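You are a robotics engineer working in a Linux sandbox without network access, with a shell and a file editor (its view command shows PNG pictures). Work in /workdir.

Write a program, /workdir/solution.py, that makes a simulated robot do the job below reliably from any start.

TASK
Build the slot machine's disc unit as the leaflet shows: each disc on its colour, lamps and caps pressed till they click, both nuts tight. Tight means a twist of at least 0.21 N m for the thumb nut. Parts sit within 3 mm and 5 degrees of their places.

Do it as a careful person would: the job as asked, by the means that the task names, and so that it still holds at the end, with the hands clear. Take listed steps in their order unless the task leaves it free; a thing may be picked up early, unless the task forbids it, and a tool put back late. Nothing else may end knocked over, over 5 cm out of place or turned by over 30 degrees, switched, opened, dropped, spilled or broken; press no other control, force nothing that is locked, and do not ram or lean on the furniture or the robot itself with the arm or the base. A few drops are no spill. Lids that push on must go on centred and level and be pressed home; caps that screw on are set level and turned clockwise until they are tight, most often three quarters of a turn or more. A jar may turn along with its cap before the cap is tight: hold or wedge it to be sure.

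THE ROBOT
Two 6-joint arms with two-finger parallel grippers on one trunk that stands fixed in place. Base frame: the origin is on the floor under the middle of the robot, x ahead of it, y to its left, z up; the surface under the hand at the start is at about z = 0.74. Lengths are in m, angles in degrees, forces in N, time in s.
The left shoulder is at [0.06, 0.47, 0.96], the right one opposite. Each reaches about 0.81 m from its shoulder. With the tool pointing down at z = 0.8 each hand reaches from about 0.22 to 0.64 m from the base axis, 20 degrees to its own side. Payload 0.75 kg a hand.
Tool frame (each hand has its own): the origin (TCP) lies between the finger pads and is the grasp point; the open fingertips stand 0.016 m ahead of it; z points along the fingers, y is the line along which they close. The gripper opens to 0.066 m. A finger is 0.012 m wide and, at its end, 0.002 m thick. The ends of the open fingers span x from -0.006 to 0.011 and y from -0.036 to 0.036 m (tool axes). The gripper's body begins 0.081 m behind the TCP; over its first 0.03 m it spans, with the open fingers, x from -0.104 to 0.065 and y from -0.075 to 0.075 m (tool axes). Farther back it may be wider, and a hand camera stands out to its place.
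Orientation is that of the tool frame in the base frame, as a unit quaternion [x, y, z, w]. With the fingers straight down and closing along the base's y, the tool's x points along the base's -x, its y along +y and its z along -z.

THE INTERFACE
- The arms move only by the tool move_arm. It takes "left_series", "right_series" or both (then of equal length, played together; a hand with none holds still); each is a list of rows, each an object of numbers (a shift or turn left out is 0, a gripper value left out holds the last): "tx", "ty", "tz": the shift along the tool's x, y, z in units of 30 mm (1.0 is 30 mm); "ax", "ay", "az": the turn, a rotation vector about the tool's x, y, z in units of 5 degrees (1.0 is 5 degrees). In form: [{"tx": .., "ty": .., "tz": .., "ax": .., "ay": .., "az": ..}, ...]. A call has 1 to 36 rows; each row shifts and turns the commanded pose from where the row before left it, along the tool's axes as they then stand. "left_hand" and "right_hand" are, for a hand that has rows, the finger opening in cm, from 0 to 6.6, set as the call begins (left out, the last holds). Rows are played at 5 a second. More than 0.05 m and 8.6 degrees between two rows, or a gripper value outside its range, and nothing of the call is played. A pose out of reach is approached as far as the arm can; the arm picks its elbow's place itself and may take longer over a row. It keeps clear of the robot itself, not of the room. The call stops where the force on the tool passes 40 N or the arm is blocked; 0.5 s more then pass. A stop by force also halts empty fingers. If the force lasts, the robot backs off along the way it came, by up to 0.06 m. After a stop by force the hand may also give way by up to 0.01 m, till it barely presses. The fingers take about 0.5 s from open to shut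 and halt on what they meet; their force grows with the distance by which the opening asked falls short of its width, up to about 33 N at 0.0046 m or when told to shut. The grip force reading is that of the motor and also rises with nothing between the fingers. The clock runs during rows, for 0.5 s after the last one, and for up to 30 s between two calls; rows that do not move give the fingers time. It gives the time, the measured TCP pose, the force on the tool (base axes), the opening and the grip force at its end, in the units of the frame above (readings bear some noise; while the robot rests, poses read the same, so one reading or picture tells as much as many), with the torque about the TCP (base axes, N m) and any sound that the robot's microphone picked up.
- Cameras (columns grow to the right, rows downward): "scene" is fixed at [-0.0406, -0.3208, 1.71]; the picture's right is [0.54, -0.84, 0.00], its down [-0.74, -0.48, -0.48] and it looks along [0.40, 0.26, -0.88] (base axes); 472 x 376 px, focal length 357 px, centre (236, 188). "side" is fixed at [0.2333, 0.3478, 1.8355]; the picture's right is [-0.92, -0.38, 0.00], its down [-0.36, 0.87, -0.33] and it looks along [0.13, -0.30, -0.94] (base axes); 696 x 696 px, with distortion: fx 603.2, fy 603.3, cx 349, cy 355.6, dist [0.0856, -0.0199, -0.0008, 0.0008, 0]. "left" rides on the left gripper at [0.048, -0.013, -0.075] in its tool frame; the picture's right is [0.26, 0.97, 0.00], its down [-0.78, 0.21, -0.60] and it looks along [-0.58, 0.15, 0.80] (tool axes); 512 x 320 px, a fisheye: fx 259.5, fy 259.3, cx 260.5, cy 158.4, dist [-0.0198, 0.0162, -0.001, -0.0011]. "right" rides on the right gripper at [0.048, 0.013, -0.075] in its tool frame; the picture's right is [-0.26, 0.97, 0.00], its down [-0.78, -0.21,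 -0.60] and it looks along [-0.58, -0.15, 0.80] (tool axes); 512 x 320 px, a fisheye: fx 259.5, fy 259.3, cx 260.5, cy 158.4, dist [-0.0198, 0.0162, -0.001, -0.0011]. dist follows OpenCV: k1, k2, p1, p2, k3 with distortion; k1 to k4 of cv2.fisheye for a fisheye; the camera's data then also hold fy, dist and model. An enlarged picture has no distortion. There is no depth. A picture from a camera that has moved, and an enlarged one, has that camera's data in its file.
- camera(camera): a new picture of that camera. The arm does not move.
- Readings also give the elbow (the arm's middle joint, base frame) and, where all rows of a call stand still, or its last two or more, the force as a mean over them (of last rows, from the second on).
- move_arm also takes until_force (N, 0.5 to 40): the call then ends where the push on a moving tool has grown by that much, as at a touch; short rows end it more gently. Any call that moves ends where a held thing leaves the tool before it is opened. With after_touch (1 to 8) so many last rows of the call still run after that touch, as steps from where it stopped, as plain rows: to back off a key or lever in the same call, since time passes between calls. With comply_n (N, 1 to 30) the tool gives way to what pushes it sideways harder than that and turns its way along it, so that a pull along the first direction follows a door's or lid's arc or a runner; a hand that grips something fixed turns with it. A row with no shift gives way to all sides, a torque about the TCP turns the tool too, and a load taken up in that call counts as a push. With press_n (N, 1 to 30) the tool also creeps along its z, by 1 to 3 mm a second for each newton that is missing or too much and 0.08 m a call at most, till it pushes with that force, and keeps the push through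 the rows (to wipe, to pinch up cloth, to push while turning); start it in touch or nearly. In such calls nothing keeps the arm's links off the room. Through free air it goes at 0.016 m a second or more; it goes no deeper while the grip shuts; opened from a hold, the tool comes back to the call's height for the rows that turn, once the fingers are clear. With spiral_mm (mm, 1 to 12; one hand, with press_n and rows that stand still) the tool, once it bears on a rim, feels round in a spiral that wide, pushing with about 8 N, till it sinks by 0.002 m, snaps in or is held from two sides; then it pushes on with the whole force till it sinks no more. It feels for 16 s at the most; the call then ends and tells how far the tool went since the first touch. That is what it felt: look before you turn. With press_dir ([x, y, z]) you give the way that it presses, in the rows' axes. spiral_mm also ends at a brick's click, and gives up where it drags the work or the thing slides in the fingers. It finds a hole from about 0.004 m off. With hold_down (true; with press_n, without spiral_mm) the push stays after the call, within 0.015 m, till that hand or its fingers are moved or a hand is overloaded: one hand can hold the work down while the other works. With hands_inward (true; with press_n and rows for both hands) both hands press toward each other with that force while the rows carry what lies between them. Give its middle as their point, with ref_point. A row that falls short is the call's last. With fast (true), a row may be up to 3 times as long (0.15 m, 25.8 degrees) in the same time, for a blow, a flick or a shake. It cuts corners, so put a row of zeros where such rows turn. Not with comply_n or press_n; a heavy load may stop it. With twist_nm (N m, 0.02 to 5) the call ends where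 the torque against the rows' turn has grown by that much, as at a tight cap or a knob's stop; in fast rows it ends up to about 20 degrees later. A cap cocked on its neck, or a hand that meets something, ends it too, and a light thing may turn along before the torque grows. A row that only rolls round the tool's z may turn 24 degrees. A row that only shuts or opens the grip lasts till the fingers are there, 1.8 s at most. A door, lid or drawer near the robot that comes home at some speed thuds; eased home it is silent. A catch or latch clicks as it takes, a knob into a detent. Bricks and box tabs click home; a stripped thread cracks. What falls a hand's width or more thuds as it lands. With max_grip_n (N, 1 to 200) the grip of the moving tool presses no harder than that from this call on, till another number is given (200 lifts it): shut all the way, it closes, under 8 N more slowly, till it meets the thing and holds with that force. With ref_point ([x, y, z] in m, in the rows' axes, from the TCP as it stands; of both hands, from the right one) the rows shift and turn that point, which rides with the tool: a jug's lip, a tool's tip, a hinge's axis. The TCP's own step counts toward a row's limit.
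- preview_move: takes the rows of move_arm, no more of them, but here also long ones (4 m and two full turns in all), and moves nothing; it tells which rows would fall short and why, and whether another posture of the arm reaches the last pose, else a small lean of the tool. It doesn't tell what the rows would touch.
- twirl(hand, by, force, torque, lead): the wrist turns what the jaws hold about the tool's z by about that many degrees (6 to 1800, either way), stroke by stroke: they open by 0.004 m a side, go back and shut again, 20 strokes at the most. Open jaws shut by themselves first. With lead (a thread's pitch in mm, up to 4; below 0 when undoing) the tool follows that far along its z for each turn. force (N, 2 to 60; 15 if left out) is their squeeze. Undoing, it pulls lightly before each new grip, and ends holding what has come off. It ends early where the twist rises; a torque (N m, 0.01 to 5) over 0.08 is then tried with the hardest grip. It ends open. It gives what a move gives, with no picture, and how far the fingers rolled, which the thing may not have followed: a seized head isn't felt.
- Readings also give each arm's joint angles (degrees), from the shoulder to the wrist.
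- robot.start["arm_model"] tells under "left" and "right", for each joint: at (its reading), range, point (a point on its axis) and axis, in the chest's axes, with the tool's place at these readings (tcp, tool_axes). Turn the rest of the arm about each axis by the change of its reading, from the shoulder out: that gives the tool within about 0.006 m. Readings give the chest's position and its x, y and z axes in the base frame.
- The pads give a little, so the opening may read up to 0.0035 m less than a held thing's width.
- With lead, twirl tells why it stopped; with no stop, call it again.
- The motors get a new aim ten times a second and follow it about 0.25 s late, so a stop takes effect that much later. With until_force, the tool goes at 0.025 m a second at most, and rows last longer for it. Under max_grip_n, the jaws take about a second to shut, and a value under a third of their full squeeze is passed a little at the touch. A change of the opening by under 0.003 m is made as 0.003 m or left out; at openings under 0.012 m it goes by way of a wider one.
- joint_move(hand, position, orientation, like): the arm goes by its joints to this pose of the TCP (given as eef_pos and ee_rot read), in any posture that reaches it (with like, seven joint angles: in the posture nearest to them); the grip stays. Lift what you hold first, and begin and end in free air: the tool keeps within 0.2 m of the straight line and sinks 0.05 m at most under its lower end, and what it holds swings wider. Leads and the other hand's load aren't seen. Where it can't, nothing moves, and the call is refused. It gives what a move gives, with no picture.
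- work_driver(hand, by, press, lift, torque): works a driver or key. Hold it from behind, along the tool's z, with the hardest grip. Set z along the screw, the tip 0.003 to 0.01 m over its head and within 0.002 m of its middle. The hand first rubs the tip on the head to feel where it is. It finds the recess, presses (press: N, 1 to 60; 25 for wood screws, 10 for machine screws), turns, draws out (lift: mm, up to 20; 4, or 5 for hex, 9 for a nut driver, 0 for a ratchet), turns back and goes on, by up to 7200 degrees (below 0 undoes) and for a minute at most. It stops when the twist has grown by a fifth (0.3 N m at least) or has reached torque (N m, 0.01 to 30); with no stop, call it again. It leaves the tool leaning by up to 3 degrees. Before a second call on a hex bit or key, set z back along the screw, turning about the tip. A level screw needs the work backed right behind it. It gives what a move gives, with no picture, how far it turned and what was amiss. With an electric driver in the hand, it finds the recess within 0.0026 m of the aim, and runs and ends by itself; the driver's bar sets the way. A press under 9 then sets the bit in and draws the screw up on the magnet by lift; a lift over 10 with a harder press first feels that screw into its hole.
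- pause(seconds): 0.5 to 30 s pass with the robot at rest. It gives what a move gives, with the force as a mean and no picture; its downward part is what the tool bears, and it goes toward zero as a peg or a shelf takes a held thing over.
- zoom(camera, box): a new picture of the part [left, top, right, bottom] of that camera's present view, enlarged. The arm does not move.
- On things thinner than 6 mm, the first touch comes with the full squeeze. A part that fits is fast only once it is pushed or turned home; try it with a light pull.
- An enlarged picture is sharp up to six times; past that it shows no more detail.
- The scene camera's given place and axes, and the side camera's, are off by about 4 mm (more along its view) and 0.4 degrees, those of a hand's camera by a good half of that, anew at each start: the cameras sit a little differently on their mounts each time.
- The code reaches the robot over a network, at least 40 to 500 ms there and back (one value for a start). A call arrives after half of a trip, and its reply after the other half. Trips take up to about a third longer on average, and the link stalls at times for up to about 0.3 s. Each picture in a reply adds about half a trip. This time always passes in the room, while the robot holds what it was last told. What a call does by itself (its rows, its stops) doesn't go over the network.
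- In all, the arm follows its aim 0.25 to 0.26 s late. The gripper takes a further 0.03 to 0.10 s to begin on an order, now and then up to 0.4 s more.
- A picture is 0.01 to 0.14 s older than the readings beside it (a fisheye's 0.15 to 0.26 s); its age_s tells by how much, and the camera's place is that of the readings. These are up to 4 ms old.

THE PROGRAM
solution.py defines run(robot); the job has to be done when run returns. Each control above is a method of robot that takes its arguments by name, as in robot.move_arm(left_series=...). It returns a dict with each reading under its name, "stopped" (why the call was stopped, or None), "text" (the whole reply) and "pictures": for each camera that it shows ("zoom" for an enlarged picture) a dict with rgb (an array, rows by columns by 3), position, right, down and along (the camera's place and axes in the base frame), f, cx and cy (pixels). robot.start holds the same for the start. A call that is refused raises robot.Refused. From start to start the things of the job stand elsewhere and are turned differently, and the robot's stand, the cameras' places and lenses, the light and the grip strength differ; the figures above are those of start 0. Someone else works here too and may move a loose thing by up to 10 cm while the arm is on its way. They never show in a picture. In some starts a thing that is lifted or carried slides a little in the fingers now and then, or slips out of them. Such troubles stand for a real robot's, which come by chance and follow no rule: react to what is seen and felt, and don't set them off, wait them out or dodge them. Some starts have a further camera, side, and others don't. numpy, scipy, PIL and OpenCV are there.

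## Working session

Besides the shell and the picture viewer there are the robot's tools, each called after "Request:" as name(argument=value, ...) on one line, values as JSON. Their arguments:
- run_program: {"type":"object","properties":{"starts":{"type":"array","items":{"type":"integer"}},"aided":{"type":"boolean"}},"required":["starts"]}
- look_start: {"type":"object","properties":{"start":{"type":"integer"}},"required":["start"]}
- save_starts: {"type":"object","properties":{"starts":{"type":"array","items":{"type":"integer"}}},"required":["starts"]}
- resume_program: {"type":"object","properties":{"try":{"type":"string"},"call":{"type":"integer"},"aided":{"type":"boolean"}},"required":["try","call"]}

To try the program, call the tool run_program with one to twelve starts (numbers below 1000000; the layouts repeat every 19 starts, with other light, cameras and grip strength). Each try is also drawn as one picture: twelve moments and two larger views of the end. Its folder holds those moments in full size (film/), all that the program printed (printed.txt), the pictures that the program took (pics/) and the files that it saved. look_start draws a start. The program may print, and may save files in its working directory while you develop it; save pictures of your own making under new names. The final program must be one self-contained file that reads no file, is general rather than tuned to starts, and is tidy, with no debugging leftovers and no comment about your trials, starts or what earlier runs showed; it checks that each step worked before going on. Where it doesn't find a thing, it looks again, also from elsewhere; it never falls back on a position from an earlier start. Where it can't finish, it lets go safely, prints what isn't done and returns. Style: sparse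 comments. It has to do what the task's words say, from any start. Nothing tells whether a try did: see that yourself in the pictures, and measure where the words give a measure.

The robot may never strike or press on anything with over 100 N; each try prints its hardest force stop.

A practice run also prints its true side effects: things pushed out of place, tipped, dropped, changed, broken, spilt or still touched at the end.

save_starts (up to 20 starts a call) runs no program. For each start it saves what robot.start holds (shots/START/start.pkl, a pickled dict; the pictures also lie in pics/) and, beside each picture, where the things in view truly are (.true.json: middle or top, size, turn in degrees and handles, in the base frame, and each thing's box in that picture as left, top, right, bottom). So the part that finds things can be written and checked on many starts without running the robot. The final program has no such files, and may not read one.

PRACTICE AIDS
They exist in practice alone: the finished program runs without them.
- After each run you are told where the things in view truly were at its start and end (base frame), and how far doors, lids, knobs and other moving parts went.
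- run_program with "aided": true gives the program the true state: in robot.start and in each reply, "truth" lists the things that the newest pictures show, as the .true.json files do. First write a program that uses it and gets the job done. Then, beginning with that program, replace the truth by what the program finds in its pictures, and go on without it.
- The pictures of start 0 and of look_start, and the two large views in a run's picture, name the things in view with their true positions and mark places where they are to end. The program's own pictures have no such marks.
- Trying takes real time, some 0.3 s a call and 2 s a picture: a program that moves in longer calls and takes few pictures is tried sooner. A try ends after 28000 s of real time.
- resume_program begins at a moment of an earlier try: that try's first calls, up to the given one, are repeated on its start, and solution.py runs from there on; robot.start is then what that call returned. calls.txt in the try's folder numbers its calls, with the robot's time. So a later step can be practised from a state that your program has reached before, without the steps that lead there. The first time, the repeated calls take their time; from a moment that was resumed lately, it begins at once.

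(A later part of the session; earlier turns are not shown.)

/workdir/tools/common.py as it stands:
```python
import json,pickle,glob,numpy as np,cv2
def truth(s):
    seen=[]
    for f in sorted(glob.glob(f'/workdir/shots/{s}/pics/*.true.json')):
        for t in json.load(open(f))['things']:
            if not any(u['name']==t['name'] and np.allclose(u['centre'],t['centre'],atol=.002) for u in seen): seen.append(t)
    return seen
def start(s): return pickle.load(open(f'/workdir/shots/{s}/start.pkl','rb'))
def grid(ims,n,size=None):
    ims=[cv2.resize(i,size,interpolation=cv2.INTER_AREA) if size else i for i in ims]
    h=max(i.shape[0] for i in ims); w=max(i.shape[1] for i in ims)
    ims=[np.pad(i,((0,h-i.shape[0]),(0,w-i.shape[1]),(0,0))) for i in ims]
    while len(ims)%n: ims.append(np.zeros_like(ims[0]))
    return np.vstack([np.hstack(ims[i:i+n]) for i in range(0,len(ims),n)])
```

```bash
cd /workdir && cat tools/troubles.sh tools/l.sh tools/v.py tools/ed.py tools/calls.py; ls runs | tail -15; sh tools/troubles.sh 024_start0 024_start1 024_start2 024_start3 024_start5 024_start8 024_start10 024_start12 024_start13 024_start14 024_start15 024_start18 | cut -c1-160 | head -90
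```

```text
#!/bin/sh
for d in "$@"; do grep -v "let_go\|>close_on\|>lower\|<thread \|<pick\|>see_seated\|CHECK\|<mount" /workdir/runs/$d/log.txt | grep -B${B:-2} "Trouble" | sed 's/  */ /g; s/\[ /[/g; s/ mm along the chassis//' | cut -c1-112 | grep -v "^--" | sed "s/^/${d#*start} /" | head -${N:-99}; done
#!/bin/sh
# l.sh RUN from to
awk -v a=$2 -v b=$3 '{n=substr($1,2)+0} n>=a && n<=b' /workdir/runs/$1/log.txt | grep -v "let_go\|>close_on\|>lower\|<thread \|<pick\|>see_seated\|CHECK\|<mount" | sed 's/  */ /g; s/\[ /[/g' | cut -c1-${4:-130}
import sys; sys.path[:0]=['/workdir/tools']
from common import *
ims=[]
for a in sys.argv[2:]:
    run,ns=a.split(':')
    for n in ns.split(','):
        im=cv2.imread(f'/workdir/runs/{run}/v{int(n):04d}.jpg'); s=int(sys.argv[1])/max(im.shape[:2])
        im=cv2.resize(im,None,fx=s,fy=s,interpolation=cv2.INTER_AREA); cv2.putText(im,run[9:]+':'+n,(4,14),0,.5,(0,255,255),1); ims.append(im)
cv2.imwrite('/tmp/v.png',grid(ims,min(len(ims),1400//int(sys.argv[1]))))
def sub(f, *pairs):
    p='/workdir/src/'+f; s=open(p).read()
    for a,b in zip(pairs[::2],pairs[1::2]):
        assert s.count(a)==1,(s.count(a),a)
        s=s.replace(a,b)
    open(p,'w').write(s)
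def between(f,a,b,new):
    p='/workdir/src/'+f; s=open(p).read()
    assert s.count(a)==1,(s.count(a),a)
    i=s.index(a); j=s.index(b,i+1) if b else len(s)
    open(p,'w').write(s[:i]+new+s[j:])
import sys,pickle,numpy as np
np.set_printoptions(precision=1,suppress=True,linewidth=220)
run,a,b=sys.argv[1],int(sys.argv[2]),int(sys.argv[3])
for n,name,k,r in pickle.load(open(f'/workdir/runs/{run}/calls.pkl','rb')):
    if a<=n<=b and name!='camera':
        hands=[k['hand']] if 'hand' in k else [h for h in('left','right') if h+'_series' in k]
        opts={x:(len(y) if x.endswith('series') else np.round(y,2).tolist()) for x,y in k.items() if x not in('hand','position','orientation','like','press_dir')}
        for h in hands:
            print(n,'t%.1f'%r['t'],name[:5],h[0],np.array(k['position'])*1e3 if 'position' in k else opts,'->',np.array(r[h+'_eef_pos'])*1e3,'F',np.array(r[h+'_force']),'M',r[h+'_moment'],'w%.1f g%.0f'%(r[h+'_grip_width']*1e3,r[h+'_grasp_force']),r.get('heard') or '',(r['stopped'] or '')[:70])
021_start9
022_start6
023_start9
024_start0
024_start1
024_start10
024_start12
024_start13
024_start14
024_start15
024_start18
024_start2
024_start3
024_start5
024_start8
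0 #339 t446 fit cap nothing 129
0 #339 t446 fit cap nothing 129
0 #339 t446 PRINT Trouble: the cap is not where it was
0 #574 t768 fit red disc 0.86 n136 s1.6 [0.2 -0. -0.7 0.2 0. -0. ] err [3.1 4. -1.3] z 0.798 tilt 0.5/0
0 #574 t768 fit bar 0.95 n269 s1.0 [0.1 0.3 0.3 0.1 -0. 0. ] err [2.9 3.3 -0.4] z 0.810 tilt 0.1/0
0 #574 t768 PRINT Trouble: the bar does not lie on the spacers
1 #14 t20 fit chassis 0.64 n298 s1.9 [5.6 -5.2 1.8 -3. -2.8 3. ] err [-12.4 107.6 1.8] z 0.781 tilt 4.1/0
1 #16 t24 fit chassis 0.26 n113 s1.4 [10.9 -0.9 5. -1.7 -1.6 3.5] err [-7.8 102.5 5. ] z 0.781 tilt 2.4/0
1 #16 t24 PRINT Trouble: the left camera does not make out the chassis
1 #460 t579 fit cap 0.01 n1 s0.9 [-1.8 1.6 1.8 0. 0. 0. ] err [-4.2 -100. 1.3] z 0.752 tilt 0.0/0
1 #460 t579 fit cap 0.05 n6 s4.3 [6. -21. -0.3 -0. -0. -0. ] err [3.7 -122.6 -0.7] z 0.752 tilt 0.0/0
1 #460 t579 PRINT Trouble: the cap is not where it was
1 #514 t652 fit spacer 1.00 n24 s0.7 [-0.6 0.3 0.6 0. 0. 0. ] err [6.2 1.6 -0.1] z 0.758 tilt 0.0/0
1 #514 t652 fit spacer 1.00 n24 s0.3 [-0.6 0.2 0.6 -0. -0. -0. ] err [6.2 1.6 -0.1] z 0.758 tilt 0.0/0
1 #514 t652 PRINT Trouble: the spacer is not where it was
1 #580 t745 fit spacer nothing 186
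1 #580 t745 fit spacer 0.01 n2 s3.7 [7.9 17. -0.7 0. 0. 0. ] err [5.3 -84.9 -1. ] z 0.758 tilt 0.0/0
1 #580 t745 PRINT Trouble: the spacer is not where it was
3 #412 t473 fit cap 0.11 n14 s4.7 [-7.9 2.6 13. 0. 0. 0. ] err [-9.7 -50.2 12.8] z 0.752 tilt 0.0/0
3 #412 t473 fit cap 0.18 n21 s5.5 [-5. 17.3 13.6 0.1 -0. 0. ] err [-6.7 -35.5 13.4] z 0.752 tilt 0.1/0
3 #412 t473 PRINT Trouble: the cap is not where it was
3 #427 t504 fit cap nothing 0
3 #427 t504 fit cap nothing 0
3 #427 t504 PRINT Trouble: the cap is not where it was
8 #158 t237 fit lamp nothing 11
8 #158 t237 fit lamp 0.70 n16 s1.1 [2.9 1.2 -0.3 -0.4 0.6 0. ] err [1.3 5.5 -0.1] z 0.793 tilt 0.8/1
8 #158 t237 PRINT Trouble: the lamp has slipped
8 #192 t294 fit lamp 1.00 n13 s0.4 [-0. -0. 0.1 -0.1 -0.6 -0. ] err [0.8 3. 0.5] z 0.793 tilt 0.7/1
8 #192 t294 fit lamp 1.00 n13 s0.1 [-0. 0. 0.1 -0.3 -0.6 0. ] err [0.7 3. 0.5] z 0.793 tilt 0.8/1
8 #192 t294 PRINT Trouble: the lamp has slipped
8 #232 t357 fit lamp 1.00 n24 s0.9 [0.2 0.4 0.5 0.2 -0.6 0. ] err [0.5 3.2 0.8] z 0.793 tilt 0.9/1
8 #232 t357 fit lamp 1.00 n23 s0.3 [0.2 0.6 0.6 -0. -0.7 0. ] err [0.3 3.2 0.9] z 0.793 tilt 1.0/1
8 #232 t357 PRINT Trouble: the lamp has slipped
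8 #269 t417 fit lamp 0.93 n13 s0.9 [0.3 0.4 0.4 0.7 -0.5 0. ] err [0.6 3.2 -0.2] z 0.794 tilt 0.8/0
8 #269 t417 fit lamp 0.92 n12 s0.3 [0.2 0.5 0.5 0.6 -0.6 0. ] err [0.4 3.3 -0.2] z 0.794 tilt 0.8/0
8 #269 t417 PRINT Trouble: the lamp has slipped
8 #309 t480 fit lamp 0.95 n21 s0.5 [-0.1 0.4 0.3 -0. -0.4 0. ] err [0.9 3.4 0.1] z 0.794 tilt 0.7/1
8 #309 t480 fit lamp 0.96 n23 s0.2 [-0.2 0.4 0.4 -0.2 -0.4 -0. ] err [0.8 3.4 0.1] z 0.794 tilt 0.8/1
8 #309 t480 PRINT Trouble: the lamp has slipped
10 #267 t422 fit bar 1.00 n17 s0.2 [0.3 0.1 -0.1 0. -0. 0.2] err [1.3 0.1 -0.1] z 0.757 tilt 0.0/0
10 #268 t422 fit bar nothing 5
10 #268 t422 PRINT Trouble: the bar is not where it was
10 #300 t484 fit bar 0.94 n16 s0.2 [-1.1 0.1 0.1 -0. 0. -0.1] err [1.5 -0.4 0.1] z 0.757 tilt 0.0/0
10 #301 t484 fit bar nothing 4
10 #301 t484 PRINT Trouble: the bar is not where it was
10 #333 t546 fit bar 1.00 n12 s0.3 [-1.2 0.5 -0. 0. 0. -0.1] err [1.6 -0.5 -0. ] z 0.757 tilt 0.0/0
10 #334 t546 fit bar nothing 3
10 #334 t546 PRINT Trouble: the bar is not where it was
10 #366 t607 fit bar 0.47 n9 s1.9 [8. -5.3 0.2 -0. -0. 0.1] err [7.6 8.6 0.2] z 0.757 tilt 0.0/0
10 #367 t607 fit bar nothing 3
10 #367 t607 PRINT Trouble: the bar is not where it was
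10 #399 t669 fit bar 1.00 n13 s0.3 [-1.1 0.2 -0.1 0. 0. 0.3] err [1.8 -0.3 -0.1] z 0.757 tilt 0.0/0
10 #400 t669 fit bar nothing 3
10 #400 t669 PRINT Trouble: the bar is not where it was
13 #228 t288 fit bar nothing 1
13 #229 t288 fit bar nothing 0
13 #229 t288 PRINT Trouble: the bar is not where it was
13 #547 t696 fit green disc 0.94 n195 s1.4 [-0.6 0.4 -0.8 0. 0.1 -0. ] err [-0.4 3.4 -1.1] z 0.798 tilt 0.3/0
13 #547 t696 fit bar 0.94 n246 s0.9 [-0.2 -0.1 0.3 -0. 0. 0. ] err [0.3 1.6 -0.3] z 0.810 tilt 0.1/0
13 #547 t696 PRINT Trouble: the bar does not lie on the spacers
14 #370 t396 fit cap nothing 119
14 #370 t396 fit cap 0.01 n1 s3.6 [11.9 13.6 0.3 0. -0. -0. ] err [78.5 -66. -0.4] z 0.752 tilt 0.0/0
14 #370 t396 PRINT Trouble: the cap is not where it was
14 #554 t624 fit green disc 0.97 n152 s1.2 [-0.6 0.4 -0.6 0. 0.1 -0. ] err [2.4 1.6 -0.8] z 0.798 tilt 0.2/0
14 #554 t624 fit bar 0.97 n245 s1.8 [-0.6 -0.2 0. 0. 0.1 0. ] err [2.4 1.1 -0. ] z 0.807 tilt 1.0/1
14 #554 t624 PRINT Trouble: the bar does not lie on the spacers
14 #594 t675 fit green disc 0.93 n170 s1.1 [-0.6 -0. -0.7 0. 0. 0. ] err [2.6 1.5 -1. ] z 0.798 tilt 0.3/0
14 #594 t675 fit bar 0.94 n233 s2.4 [-0.8 -0.4 0.7 -0. 0.1 0.1] err [2.9 0.2 -0.2] z 0.810 tilt 0.2/0
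14 #594 t675 PRINT Trouble: the bar does not lie on the spacers
14 #637 t730 fit green disc 0.98 n159 s1.2 [-0.7 0.4 -0.7 0. 0.1 -0. ] err [2.6 1.6 -1. ] z 0.798 tilt 0.3/0
14 #637 t730 fit bar 0.91 n219 s0.9 [-0.4 -0. 0.4 0. 0. -0. ] err [2.9 0.3 -0.1] z 0.810 tilt 0.1/0
14 #637 t730 PRINT Trouble: the bar does not lie on the spacers
14 #683 t795 fit nut nothing 0
14 #683 t795 fit nut nothing 0
14 #683 t795 PRINT Trouble: the nut is not where it was
14 #875 t1111 fit nut nothing 138
14 #875 t1111 fit nut 0.11 n14 s5.2 [16.1 -14.9 6. -0. -0. -0. ] err [83.2 -93.9 6.3] z 0.751 tilt 0.0/0
14 #875 t1111 PRINT Trouble: the nut is not where it was
15 #154 t186 fit red disc 0.03 n15 s2.4 [-2.8 -1.1 -1.2 -0. 0.1 -0. ] err [70.6 17.8 -1.2] z 0.755 tilt 0.1/0
15 #154 t186 fit red disc 0.04 n18 s1.1 [-4.7 1.6 0.5 -0. -0. 0. ] err [68.7 20.4 0.5] z 0.755 tilt 0.1/0
15 #154 t186 PRINT Trouble: the red disc is not where it was
15 #487 t583 fit green disc 0.99 n142 s1.2 [-0.7 0.4 -0.7 0. 0. -0. ] err [0.5 3.4 -1.1] z 0.798 tilt 0.2/0
15 #487 t583 fit bar 0.97 n235 s1.0 [-0.3 -0.2 0.5 -0. 0. -0. ] err [0.3 2.4 -0.2] z 0.810 tilt 0.1/0
15 #487 t583 PRINT Trouble: the bar does not lie on the spacers
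```

```bash
cd /workdir && sh tools/l.sh 024_start14 530 600 150 | grep -v "disc\|lamp" | head -70
```

```text
#531 t600 <grasp_bar 
#531 t600 >thread_bar T . 3.14
#531 t600 >carry_bar T T
#532 t603 <carry_bar l w35.6 g27 F[-0.4 -0.3 1.3] Mz0.07 h65.3 r w35.6 g27 F[0.1 -0.1 2.9] Mz0.02 h63.9
#533 t603 fit bar 0.98 n212 s0.9 [-0.4 -0.7 0.4 0.5 -0. -0.2] err [2.9 1.6 -0.3] z 0.841 tilt 0.5/0
#533 t603 fit chassis 0.93 n130 s1.0 [0.3 0.4 -0.3 0. 0. 0. ] err [3.3 0.6 -0.3] z 0.781 tilt 0.1/0
#534 t603 fit bar 0.94 n202 s2.1 [-0.5 -0.9 2. 0.2 -0.2 -0.3] err [3.1 0.2 -0.1] z 0.841 tilt 0.4/0
#534 t603 fit chassis 0.99 n141 s2.1 [0.2 -0.2 0.7 0. 0. 0.1] err [3. 0.6 0.7] z 0.781 tilt 0.1/0
#542 t614 approach 2 True [-0.4 0.3 -0.6] [1. -0. 0.]
#543 t614 fit bar 0.97 n207 s0.5 [-0. -0.3 0.3 0.2 0. 0. ] err [2.4 1. 0.6] z 0.823 tilt 0.2/0
#543 t614 fit chassis 0.97 n117 s0.9 [0.2 0.3 -0.1 0. 0. -0. ] err [3.5 0.6 -0.1] z 0.781 tilt 0.1/0
#544 t614 fit bar 0.94 n203 s1.2 [0.2 0.8 -0.5 0.1 0.2 0.2] err [2.3 0.7 0.8] z 0.823 tilt 0.2/0
#544 t614 fit chassis 0.99 n128 s2.7 [-0.4 -0.6 0.7 0. 0.1 0.1] err [2.9 0.8 0.7] z 0.781 tilt 0.1/0
#547 t618 <lower l w35.6 g27 F[-0.4 1.5 7.5] Mz0.00 h28.1 r w35.6 g28 F[-0.5 -2.1 17.1] Mz-0.15 h34.8
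#547 t618 <thread_bar l w35.6 g27 F[-0.4 1.5 7.5] Mz0.00 h28.1 r w35.6 g28 F[-0.5 -2.1 17.1] Mz-0.15 h34.8
#553 t624 fit bar 0.92 n228 s3.7 [0.5 -0.8 3.3 0.2 0.8 0.1] err [2.7 1.4 0.2] z 0.807 tilt 0.8/1
#553 t624 fit chassis 0.90 n188 s1.2 [0.5 0.4 0. 0. -0. -0. ] err [3.6 0.5 0. ] z 0.781 tilt 0.1/0
#553 t624 fit bar 0.91 n229 s1.7 [1. 0.2 1.2 0.1 0.1 0. ] err [2.7 1.4 0.2] z 0.807 tilt 0.8/1
#554 t624 fit bar 0.96 n246 s2.5 [0.3 0.4 0.6 -0. 0.2 -0.1] err [2.4 1.2 0. ] z 0.807 tilt 1.0/1
#554 t624 fit chassis 0.94 n191 s1.7 [-0.2 -0.5 0.4 0. 0. 0. ] err [3. 0.8 0.3] z 0.781 tilt 0.1/0
#554 t624 fit bar 0.97 n245 s1.8 [-0.6 -0.2 0. 0. 0.1 0. ] err [2.4 1.1 -0. ] z 0.807 tilt 1.0/1
#554 t624 PRINT Trouble: the bar does not lie on the spacers
#556 t634 >mount the bar at +0 
#556 t634 >grasp_bar .
#558 t638 fit bar 1.00 n255 s1.0 [0.2 -0.1 -0.5 0. -0.1 -0. ] err [2.3 1.6 -0.5] z 0.807 tilt 0.9/1
#560 t642 fit bar 0.98 n231 s0.6 [-0.9 -0. 0.1 0. 0. -0. ] err [2.4 0.9 0.1] z 0.807 tilt 1.0/1
#563 t645 approach 1 True [-0.6 -0.1 -0.7]
#564 t645 fit bar 0.98 n206 s2.4 [0.5 -0.5 -0.9 0. -0. 0. ] err [2.9 1.6 -1. ] z 0.807 tilt 0.9/1
#569 t650 approach 1 True [-0.7 -0.5 -0.4]
#570 t650 fit bar 0.98 n204 s2.1 [-1. 0.4 -0.4 0. 0. -0.1] err [2.4 0.8 -0.7] z 0.807 tilt 1.0/1
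#574 t655 <grasp_bar 
#574 t655 >thread_bar T . 3.14
#574 t655 >carry_bar T T
#575 t658 <carry_bar l w35.6 g27 F[0.1 0.6 2.7] Mz-0.10 h66.6 r w35.6 g28 F[1.4 1.2 1.8] Mz0.01 h65.5
#576 t658 fit bar 0.94 n206 s3.2 [0.7 0.5 -3.2 -0.2 -1. -0.1] err [2.6 1.5 0.3] z 0.838 tilt 1.0/1
#576 t658 fit chassis 0.91 n128 s1.2 [0.2 0.2 -0.4 -0. 0. -0. ] err [3.4 0.7 -0.4] z 0.781 tilt 0.1/0
#577 t658 fit bar 0.94 n198 s2.2 [0.8 0.5 -2.1 -0.2 -1. -0.1] err [2.5 1.1 0.3] z 0.838 tilt 1.2/1
#577 t658 fit chassis 0.99 n141 s1.8 [0.1 -0.2 0.5 0. 0. 0.1] err [2.9 0.8 0.5] z 0.781 tilt 0.1/0
#582 t664 approach 1 True [-0.3 0.7 -0.5] [0.4 0.6 -0.6]
#583 t664 fit bar 0.98 n215 s0.5 [0.1 -0.3 0.2 0.2 -0.1 0.1] err [2.8 1.5 0.6] z 0.823 tilt 0.3/0
#583 t664 fit chassis 0.94 n117 s0.8 [0.2 0.2 -0.1 0. 0. -0. ] err [3.3 0.7 -0.1] z 0.781 tilt 0.1/0
#584 t664 fit bar 0.98 n201 s1.7 [-0.2 1.3 -0.1 0.3 0.1 0.5] err [3.2 1.1 0.6] z 0.823 tilt 0.2/0
#584 t664 fit chassis 0.99 n131 s1.7 [-0.1 -0.1 0.5 0. 0. 0.1] err [3.2 0.8 0.5] z 0.781 tilt 0.1/0
#587 t669 <lower l w35.6 g27 F[-5. 4.5 25.4] Mz0.11 h35.4 r w35.6 g27 F[-0.7 -2.1 14.6] Mz-0.17 h35.4
#587 t669 <thread_bar l w35.6 g27 F[-5. 4.5 25.4] Mz0.11 h35.4 r w35.6 g27 F[-0.7 -2.1 14.6] Mz-0.17 h35.4
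#593 t675 fit bar 0.52 n135 s0.7 [-0. -0.6 -0.1 0.1 0.1 0.1] err [3.7 -0.3 -6.3] z 0.810 tilt 0.1/0
#593 t675 fit bar 0.99 n256 s5.1 [1.1 -0.8 6.5 0. -0.1 0.4] err [3.9 0.9 0.4] z 0.810 tilt 0.1/0
#593 t675 fit chassis 0.95 n203 s2.2 [0.2 0.9 0.2 0.1 -0. 0.2] err [4.2 0.8 0.2] z 0.781 tilt 0.1/0
#593 t675 fit bar 0.87 n228 s2.6 [1.2 0.8 1.9 -0.1 0.1 -0.1] err [4. -0.1 -0.3] z 0.810 tilt 0.1/0
#594 t675 fit bar 0.60 n150 s3.4 [0.2 1.7 1.7 0.1 0. -0.1] err [2.7 -0.7 0.3] z 0.810 tilt 0.0/0
#594 t675 fit bar 0.93 n235 s2.1 [1.1 1.4 1.2 0. 0.1 -0.4] err [2.9 0.2 -0.2] z 0.810 tilt 0.2/0
#594 t675 fit chassis 0.90 n184 s1.5 [0. -0.6 -0. -0. -0. -0.1] err [3.3 0.6 -0. ] z 0.781 tilt 0.0/0
#594 t675 fit bar 0.94 n233 s2.4 [-0.8 -0.4 0.7 -0. 0.1 0.1] err [2.9 0.2 -0.2] z 0.810 tilt 0.2/0
#594 t675 PRINT Trouble: the bar does not lie on the spacers
#596 t685 >mount the bar at +0 
#596 t685 >grasp_bar .
#598 t690 fit bar 0.99 n249 s1.4 [-0. -0.1 0.9 0. -0. 0. ] err [2.8 0.7 0.2] z 0.810 tilt 0.1/0
#600 t694 fit bar 0.92 n219 s0.9 [0.3 -0. 0.6 -0. -0. -0. ] err [3. 0.4 0.1] z 0.810 tilt 0.1/0
```

```bash
cd /workdir && python3 tools/calls.py 024_start14 578 590 | cut -c1-170
```

```text
578 t659.5 joint l [314.9 233.8 853.7] -> [314.1 234.3 852.1] F [ 0.2 -0.3  2.6] M [-0.09, 0.11, -0.1] w35.6 g27  
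579 t660.3 joint r [ 350.9 -109.5  852.8] -> [ 349.6 -111.   848.6] F [0.3 0.8 1.4] M [-0.11, -0.04, 0.07] w35.6 g27  
580 t661.6 move_ l {'left_series': 3, 'right_series': 3} -> [317.6 229.  853.2] F [ 2.7  1.2 -4.4] M [0.3, 0.1, 0.1] w35.6 g28  
580 t661.6 move_ r {'left_series': 3, 'right_series': 3} -> [ 361.5 -114.7  857.2] F [-2.1 -5.1 -2.6] M [0.07, -0.05, 0.26] w35.6 g27  
581 t663.0 move_ l {'left_series': 4, 'right_series': 4} -> [314.2 233.7 845. ] F [-0.8 -0.9  2.3] M [-0.07, 0.27, -0.1] w35.6 g27  
581 t663.0 move_ r {'left_series': 4, 'right_series': 4} -> [ 352.1 -110.8  847.1] F [-0.3 -0.9  0.7] M [0.13, -0.35, -0.1] w35.6 g27  
582 t664.5 move_ l {'left_series': 5, 'right_series': 5} -> [313.4 234.2 834.5] F [ 0.6 -0.8  2.1] M [0.01, 0.07, 0.0] w35.6 g27  
582 t664.5 move_ r {'left_series': 5, 'right_series': 5} -> [ 351.2 -110.2  837.1] F [2.5 1.4 2.7] M [-0.01, 0.05, -0.04] w35.6 g27  
585 t666.4 move_ l {'left_series': 4, 'right_series': 4} -> [313.  234.6 828. ] F [ 0.3 -0.9  3.4] M [0.11, 0.3, 0.05] w35.6 g27  
585 t666.4 move_ r {'left_series': 4, 'right_series': 4} -> [ 351.1 -109.9  831. ] F [ 0.9 -0.2  1.8] M [0.03, -0.16, -0.08] w35.6 g27  
586 t667.8 move_ l {'left_series': 4, 'right_series': 4} -> [313.2 234.5 821.1] F [0.  0.6 6.5] M [0.03, 0.24, 0.08] w35.6 g27  
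586 t667.8 move_ r {'left_series': 4, 'right_series': 4} -> [ 350.6 -110.   823.9] F [ 0.6 -0.2  4.1] M [-0.07, -0.02, -0.22] w35.6 g26  
587 t669.2 move_ l {'left_series': 4, 'right_series': 4} -> [313.7 234.6 821. ] F [-5.   4.5 25.4] M [0.31, 0.3, 0.1] w35.6 g27  
587 t669.2 move_ r {'left_series': 4, 'right_series': 4} -> [ 351.  -110.   823.7] F [-0.7 -2.1 14.6] M [-0.29, 0.09, -0.17] w35.6 g27  
588 t670.0 joint l [318.1 230.6 828.5] -> [313.5 234.6 820.9] F [ 2.  -1.3 -0.9] M [0.01, -0.05, -0.02] w35.6 g28  
589 t670.9 joint r [ 354.2 -105.8  835.6] -> [ 350.8 -109.9  823.8] F [-0.6  0.8  0.6] M [0.05, -0.21, -0.23] w35.6 g27  
590 t672.4 move_ l {'left_series': 4, 'right_series': 4, 'left_hand': 4.5, 'right_hand': 4.5} -> [313.7 234.8 821. ] F [ 0.4 -0.9 -1.1] M [0.01, 0.07, 0.01] w45.4 g0  
590 t672.4 move_ r {'left_series': 4, 'right_series': 4, 'left_hand': 4.5, 'right_hand': 4.5} -> [ 350.8 -109.9  823.8] F [-0.3  0.7 -0.6] M [0.03, -0.04, -0.08] w45.4 g0
```

```bash
cd /workdir && for r in runs/02[0-4]_start*; do echo -n "${r#runs/}: "; awk '/>mount the/{k=$5} /<lower/{printf "%s ", substr(k,1,1) substr($NF,2)}' $r/log.txt; echo; done; for r in runs/024_start*; do echo -n "${r#runs/}: "; awk '/>mount the/{k=$5} />thread/{n=0;m=0} / approach /{n++; m+=$4} /<thread/{printf "%s%d/%d ", substr(k,1,1), n, m}' $r/log.txt; echo; done
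```

```text
020_start4: l3.6 l3.7 l3.7 d11.3 
020_start6: l3.4 
020_start9: l2.9 l3.5 llower l3.3 d10.9 
021_start10: l3.1 l3.3 l3.4 d10.4 d10.8 
021_start4: l3.7 l3.9 l3.8 d11.6 d11.8 d11.1 c42.9 c42.7 c42.5 s1.7 s0.8 b27.7 n42.9 n42.7 
021_start6: l3.3 l3.4 l3.4 d11.0 d10.8 d11.0 c41.8 c42.6 c42.3 s1.0 s0.4 b28.5 n42.7 n42.5 
021_start9: l3.4 l3.6 l2.9 d10.6 d10.1 d11.5 c42.2 
022_start6: 
023_start9: 
024_start0: l2.8 l3.4 l3.2 d10.2 d10.3 d10.2 c41.7 c42.0 c41.9 s1.4 s0.7 b34.7 b28.7 n42.4 n41.3 
024_start1: l3.3 l3.7 l4.0 d10.0 d10.6 d10.7 c42.4 c42.8 c42.4 s0.9 s1.0 b29.1 n42.5 n42.7 
024_start10: l3.3 l3.5 l2.8 d10.5 d10.4 
024_start12: l2.3 l3.1 l3.6 d10.4 d9.9 d10.5 c41.8 c41.4 c42.2 s0.5 s0.8 b34.6 n42.3 n42.3 
024_start13: l2.7 l2.8 l3.4 d10.8 d10.7 d10.8 c42.5 c42.5 c42.4 s0.9 s0.9 b35.0 b28.8 n42.0 n42.6 
024_start14: l4.1 l4.0 l3.8 d11.1 d11.2 d11.5 c42.9 c42.3 c43.1 s1.3 s1.4 b34.8 b35.4 b34.9 b28.7 n43.2 n42.5 
024_start15: l3.6 l3.2 l3.1 d11.2 d11.2 d10.6 c42.3 c42.6 c42.7 s0.7 s1.5 b34.6 b28.3 n43.1 n42.1 
024_start18: l3.7 l3.5 l3.6 d11.0 d10.6 d10.4 c42.4 c42.4 c42.5 s0.8 s1.7 b29.3 n42.7 n42.9 
024_start2: l3.6 l3.2 l3.0 d10.6 d10.6 d10.5 c42.6 c40.8 c42.4 s0.5 s1.0 b29.5 n42.8 n42.6 
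024_start3: l3.6 l3.6 l3.9 d10.7 d10.3 d10.6 c42.8 c42.4 c42.5 s1.0 s0.9 b28.9 n42.5 n42.8 
024_start5: l3.2 l3.5 l3.6 d10.9 d9.5 d11.1 c41.5 c42.4 c42.4 s0.6 s0.4 b28.4 n42.3 n42.8 
024_start8: l3.5 
024_start0: l3/5 l1/4 l2/6 d1/4 d1/4 d1/3 c1/1 c1/2 c1/2 s1/2 s1/2 b1/3 b2/4 n1/4 n1/2 
024_start1: l1/3 l6/10 l3/8 d1/1 d1/2 d2/5 c1/2 c1/2 c2/4 s1/3 s1/1 b2/4 n1/2 n2/5 
024_start10: l1/2 l1/2 l2/3 d1/2 d3/7 
024_start12: l2/5 l1/2 l1/2 d1/1 d1/4 d1/4 c2/4 c2/7 c1/2 s1/2 s1/2 b2/3 n1/1 n1/2 
024_start13: l1/3 l2/3 l1/1 d1/4 d1/2 d1/2 c1/4 c1/3 c3/7 s1/3 s1/2 b1/1 b1/1 n2/3 n1/2 
024_start14: l2/4 l1/1 l1/1 d1/3 d1/2 d2/5 c1/4 c1/1 c1/3 s1/1 s1/1 b1/2 b1/1 b1/1 b1/1 n1/1 n1/2 
024_start15: l2/4 l1/1 l1/2 d1/2 d1/2 d2/7 c1/2 c1/2 c1/1 s2/7 s2/3 b1/1 b1/2 n1/3 n1/3 
024_start18: l2/7 l3/12 l1/2 d1/4 d1/4 d2/4 c1/1 c3/8 c1/2 s1/3 s1/1 b1/3 n1/1 n1/4 
024_start2: l1/1 l1/4 l1/2 d1/2 d1/2 d2/7 c1/2 c1/2 c1/2 s1/2 s1/2 b1/1 n1/1 n1/1 
024_start3: l2/4 l3/7 l3/7 d2/5 d1/3 d1/4 c1/1 c1/4 c1/2 s1/3 s1/3 b1/1 n1/2 n1/2 
024_start5: l1/1 l1/3 l1/1 d1/3 d1/3 d1/1 c1/2 c1/4 c1/1 s1/2 s1/1 b1/2 n1/2 n1/2 
024_start8: l2/6 
```

```bash
cd /workdir && sh tools/l.sh 024_start1 0 32 130 | head -30; for r in runs/024_start*; do grep -m1 "fit chassis" $r/log.txt | cut -c1-110; done; python3 tools/v.py 440 024_start1:3,4
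```

```text
#0 t0 >survey
#4 t4 fit chassis 0.67 n362 s0.9 [-5.6 1.9 -5.7 0. -0.3 0.9] err [-7.5 110.8 -5.7] z 0.781 tilt 0.3/0
#4 t4 >calibrate left
#6 t8 fit fingers 0.99 n99 s0.7 [-0.7 0.7 1.4 0. -0.1 -0.1] 
#8 t10 fit fingers 1.00 n87 s2.4 [0.2 -0.2 0.4 0. 0. 0.1] 
#10 t13 fit chassis 0.39 n198 s2.1 [9.7 -1.4 6. -1.9 -3.8 3. ] err [-8.4 104. 6. ] z 0.781 tilt 4.3/0
#12 t17 fit chassis 0.49 n253 s2.0 [6.5 -1.2 4.5 -2.5 -3.2 3. ] err [-8.4 107.1 4.5] z 0.781 tilt 4.1/0
#14 t20 fit chassis 0.64 n298 s1.9 [5.6 -5.2 1.8 -3. -2.8 3. ] err [-12.4 107.6 1.8] z 0.781 tilt 4.1/0
#16 t24 fit chassis 0.26 n113 s1.4 [10.9 -0.9 5. -1.7 -1.6 3.5] err [-7.8 102.5 5. ] z 0.781 tilt 2.4/0
#16 t24 PRINT Trouble: the left camera does not make out the chassis
#17 t27 >survey
#21 t29 fit chassis 0.68 n389 s1.2 [1. -1.5 -1.2 0.1 0.1 -1.1] err [1.6 4.8 -1.2] z 0.781 tilt 0.2/0
#21 t29 >calibrate left
#23 t33 fit fingers 0.96 n96 s2.3 [-0.4 -0.2 -0. -0. -0.1 0. ] 
#25 t35 fit fingers 1.00 n87 s2.4 [0.4 -0. 0.1 -0. 0. 0.1] 
#27 t39 fit chassis 0.97 n475 s2.4 [3.8 -1.7 6. -3. -3. 2.3] err [-1. -1.7 5.9] z 0.781 tilt 4.2/0
#29 t42 fit chassis 0.95 n764 s2.1 [1.1 -0.1 -0.2 -0. 0. -0. ] err [4.3 5.3 -0.2] z 0.781 tilt 0.1/0
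#29 t42 <calibrate T 
#29 t42 >calibrate right
#32 t47 fit fingers 1.00 n103 s1.9 [-0.2 1.6 -4.4 0.2 0. -0.2] 
#4 t3   fit chassis 0.95 n558 s1.0 [-4.6  5.   7.5 -0.1 -0.2 -0.3] err [-1.5  7.9  7.5] z 0.781 tilt 0.2/0
#4 t4   fit chassis 0.67 n362 s0.9 [-5.6  1.9 -5.7  0.  -0.3  0.9] err [ -7.5 110.8  -5.7] z 0.781 tilt 0.3/0
#4 t4   fit chassis 0.95 n557 s1.2 [-6.9 -2.8 -8.6  0.1  0.  -0.2] err [-1.1  2.2 -8.6] z 0.781 tilt 0.1/0
#4 t4   fit chassis 0.97 n536 s2.3 [ 5.4  1.9  5.2  0.2  0.8 -0.4] err [0.5 9.3 5.2] z 0.781 tilt 0.8/0
#4 t4   fit chassis 0.96 n536 s1.0 [-1.1  2.3 -6.8  0.1 -0.   0.5] err [ 1.3 -3.  -6.8] z 0.781 tilt 0.1/0
#4 t3   fit chassis 0.95 n529 s1.1 [ 9.   2.5  6.9 -0.2 -0.1  0.1] err [-6.5 -5.7  6.9] z 0.781 tilt 0.2/0
#4 t4   fit chassis 0.65 n355 s1.5 [ 11.9   7.  -12.1  -0.1   0.1   0.7] err [  5.2   1.2 -12.1] z 0.781 tilt 
#4 t3   fit chassis 0.75 n411 s1.9 [ 2.   1.4 -2.4  0.5  0.4 -0.2] err [ 9.6  1.7 -2.4] z 0.781 tilt 0.7/0
#4 t3   fit chassis 0.93 n538 s0.3 [ 1.1 -0.6 -1.  -0.  -0.1  0.5] err [ 0.3 -6.  -1. ] z 0.781 tilt 0.1/0
#4 t3   fit chassis 0.97 n559 s1.2 [ 1.8 -0.6  2.1  0.   0.5  0.1] err [-2.2  4.5  2.1] z 0.781 tilt 0.5/0
#4 t4   fit chassis 0.89 n498 s1.4 [-5.7  7.8 -8.7 -0.1 -0.4  0.7] err [-0.3 -3.7 -8.7] z 0.781 tilt 0.4/0
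#4 t4   fit chassis 0.97 n566 s0.8 [ 1.9 -1.7 -4.2  0.  -0.1  1. ] err [ 2.2  6.3 -4.2] z 0.781 tilt 0.1/0
```

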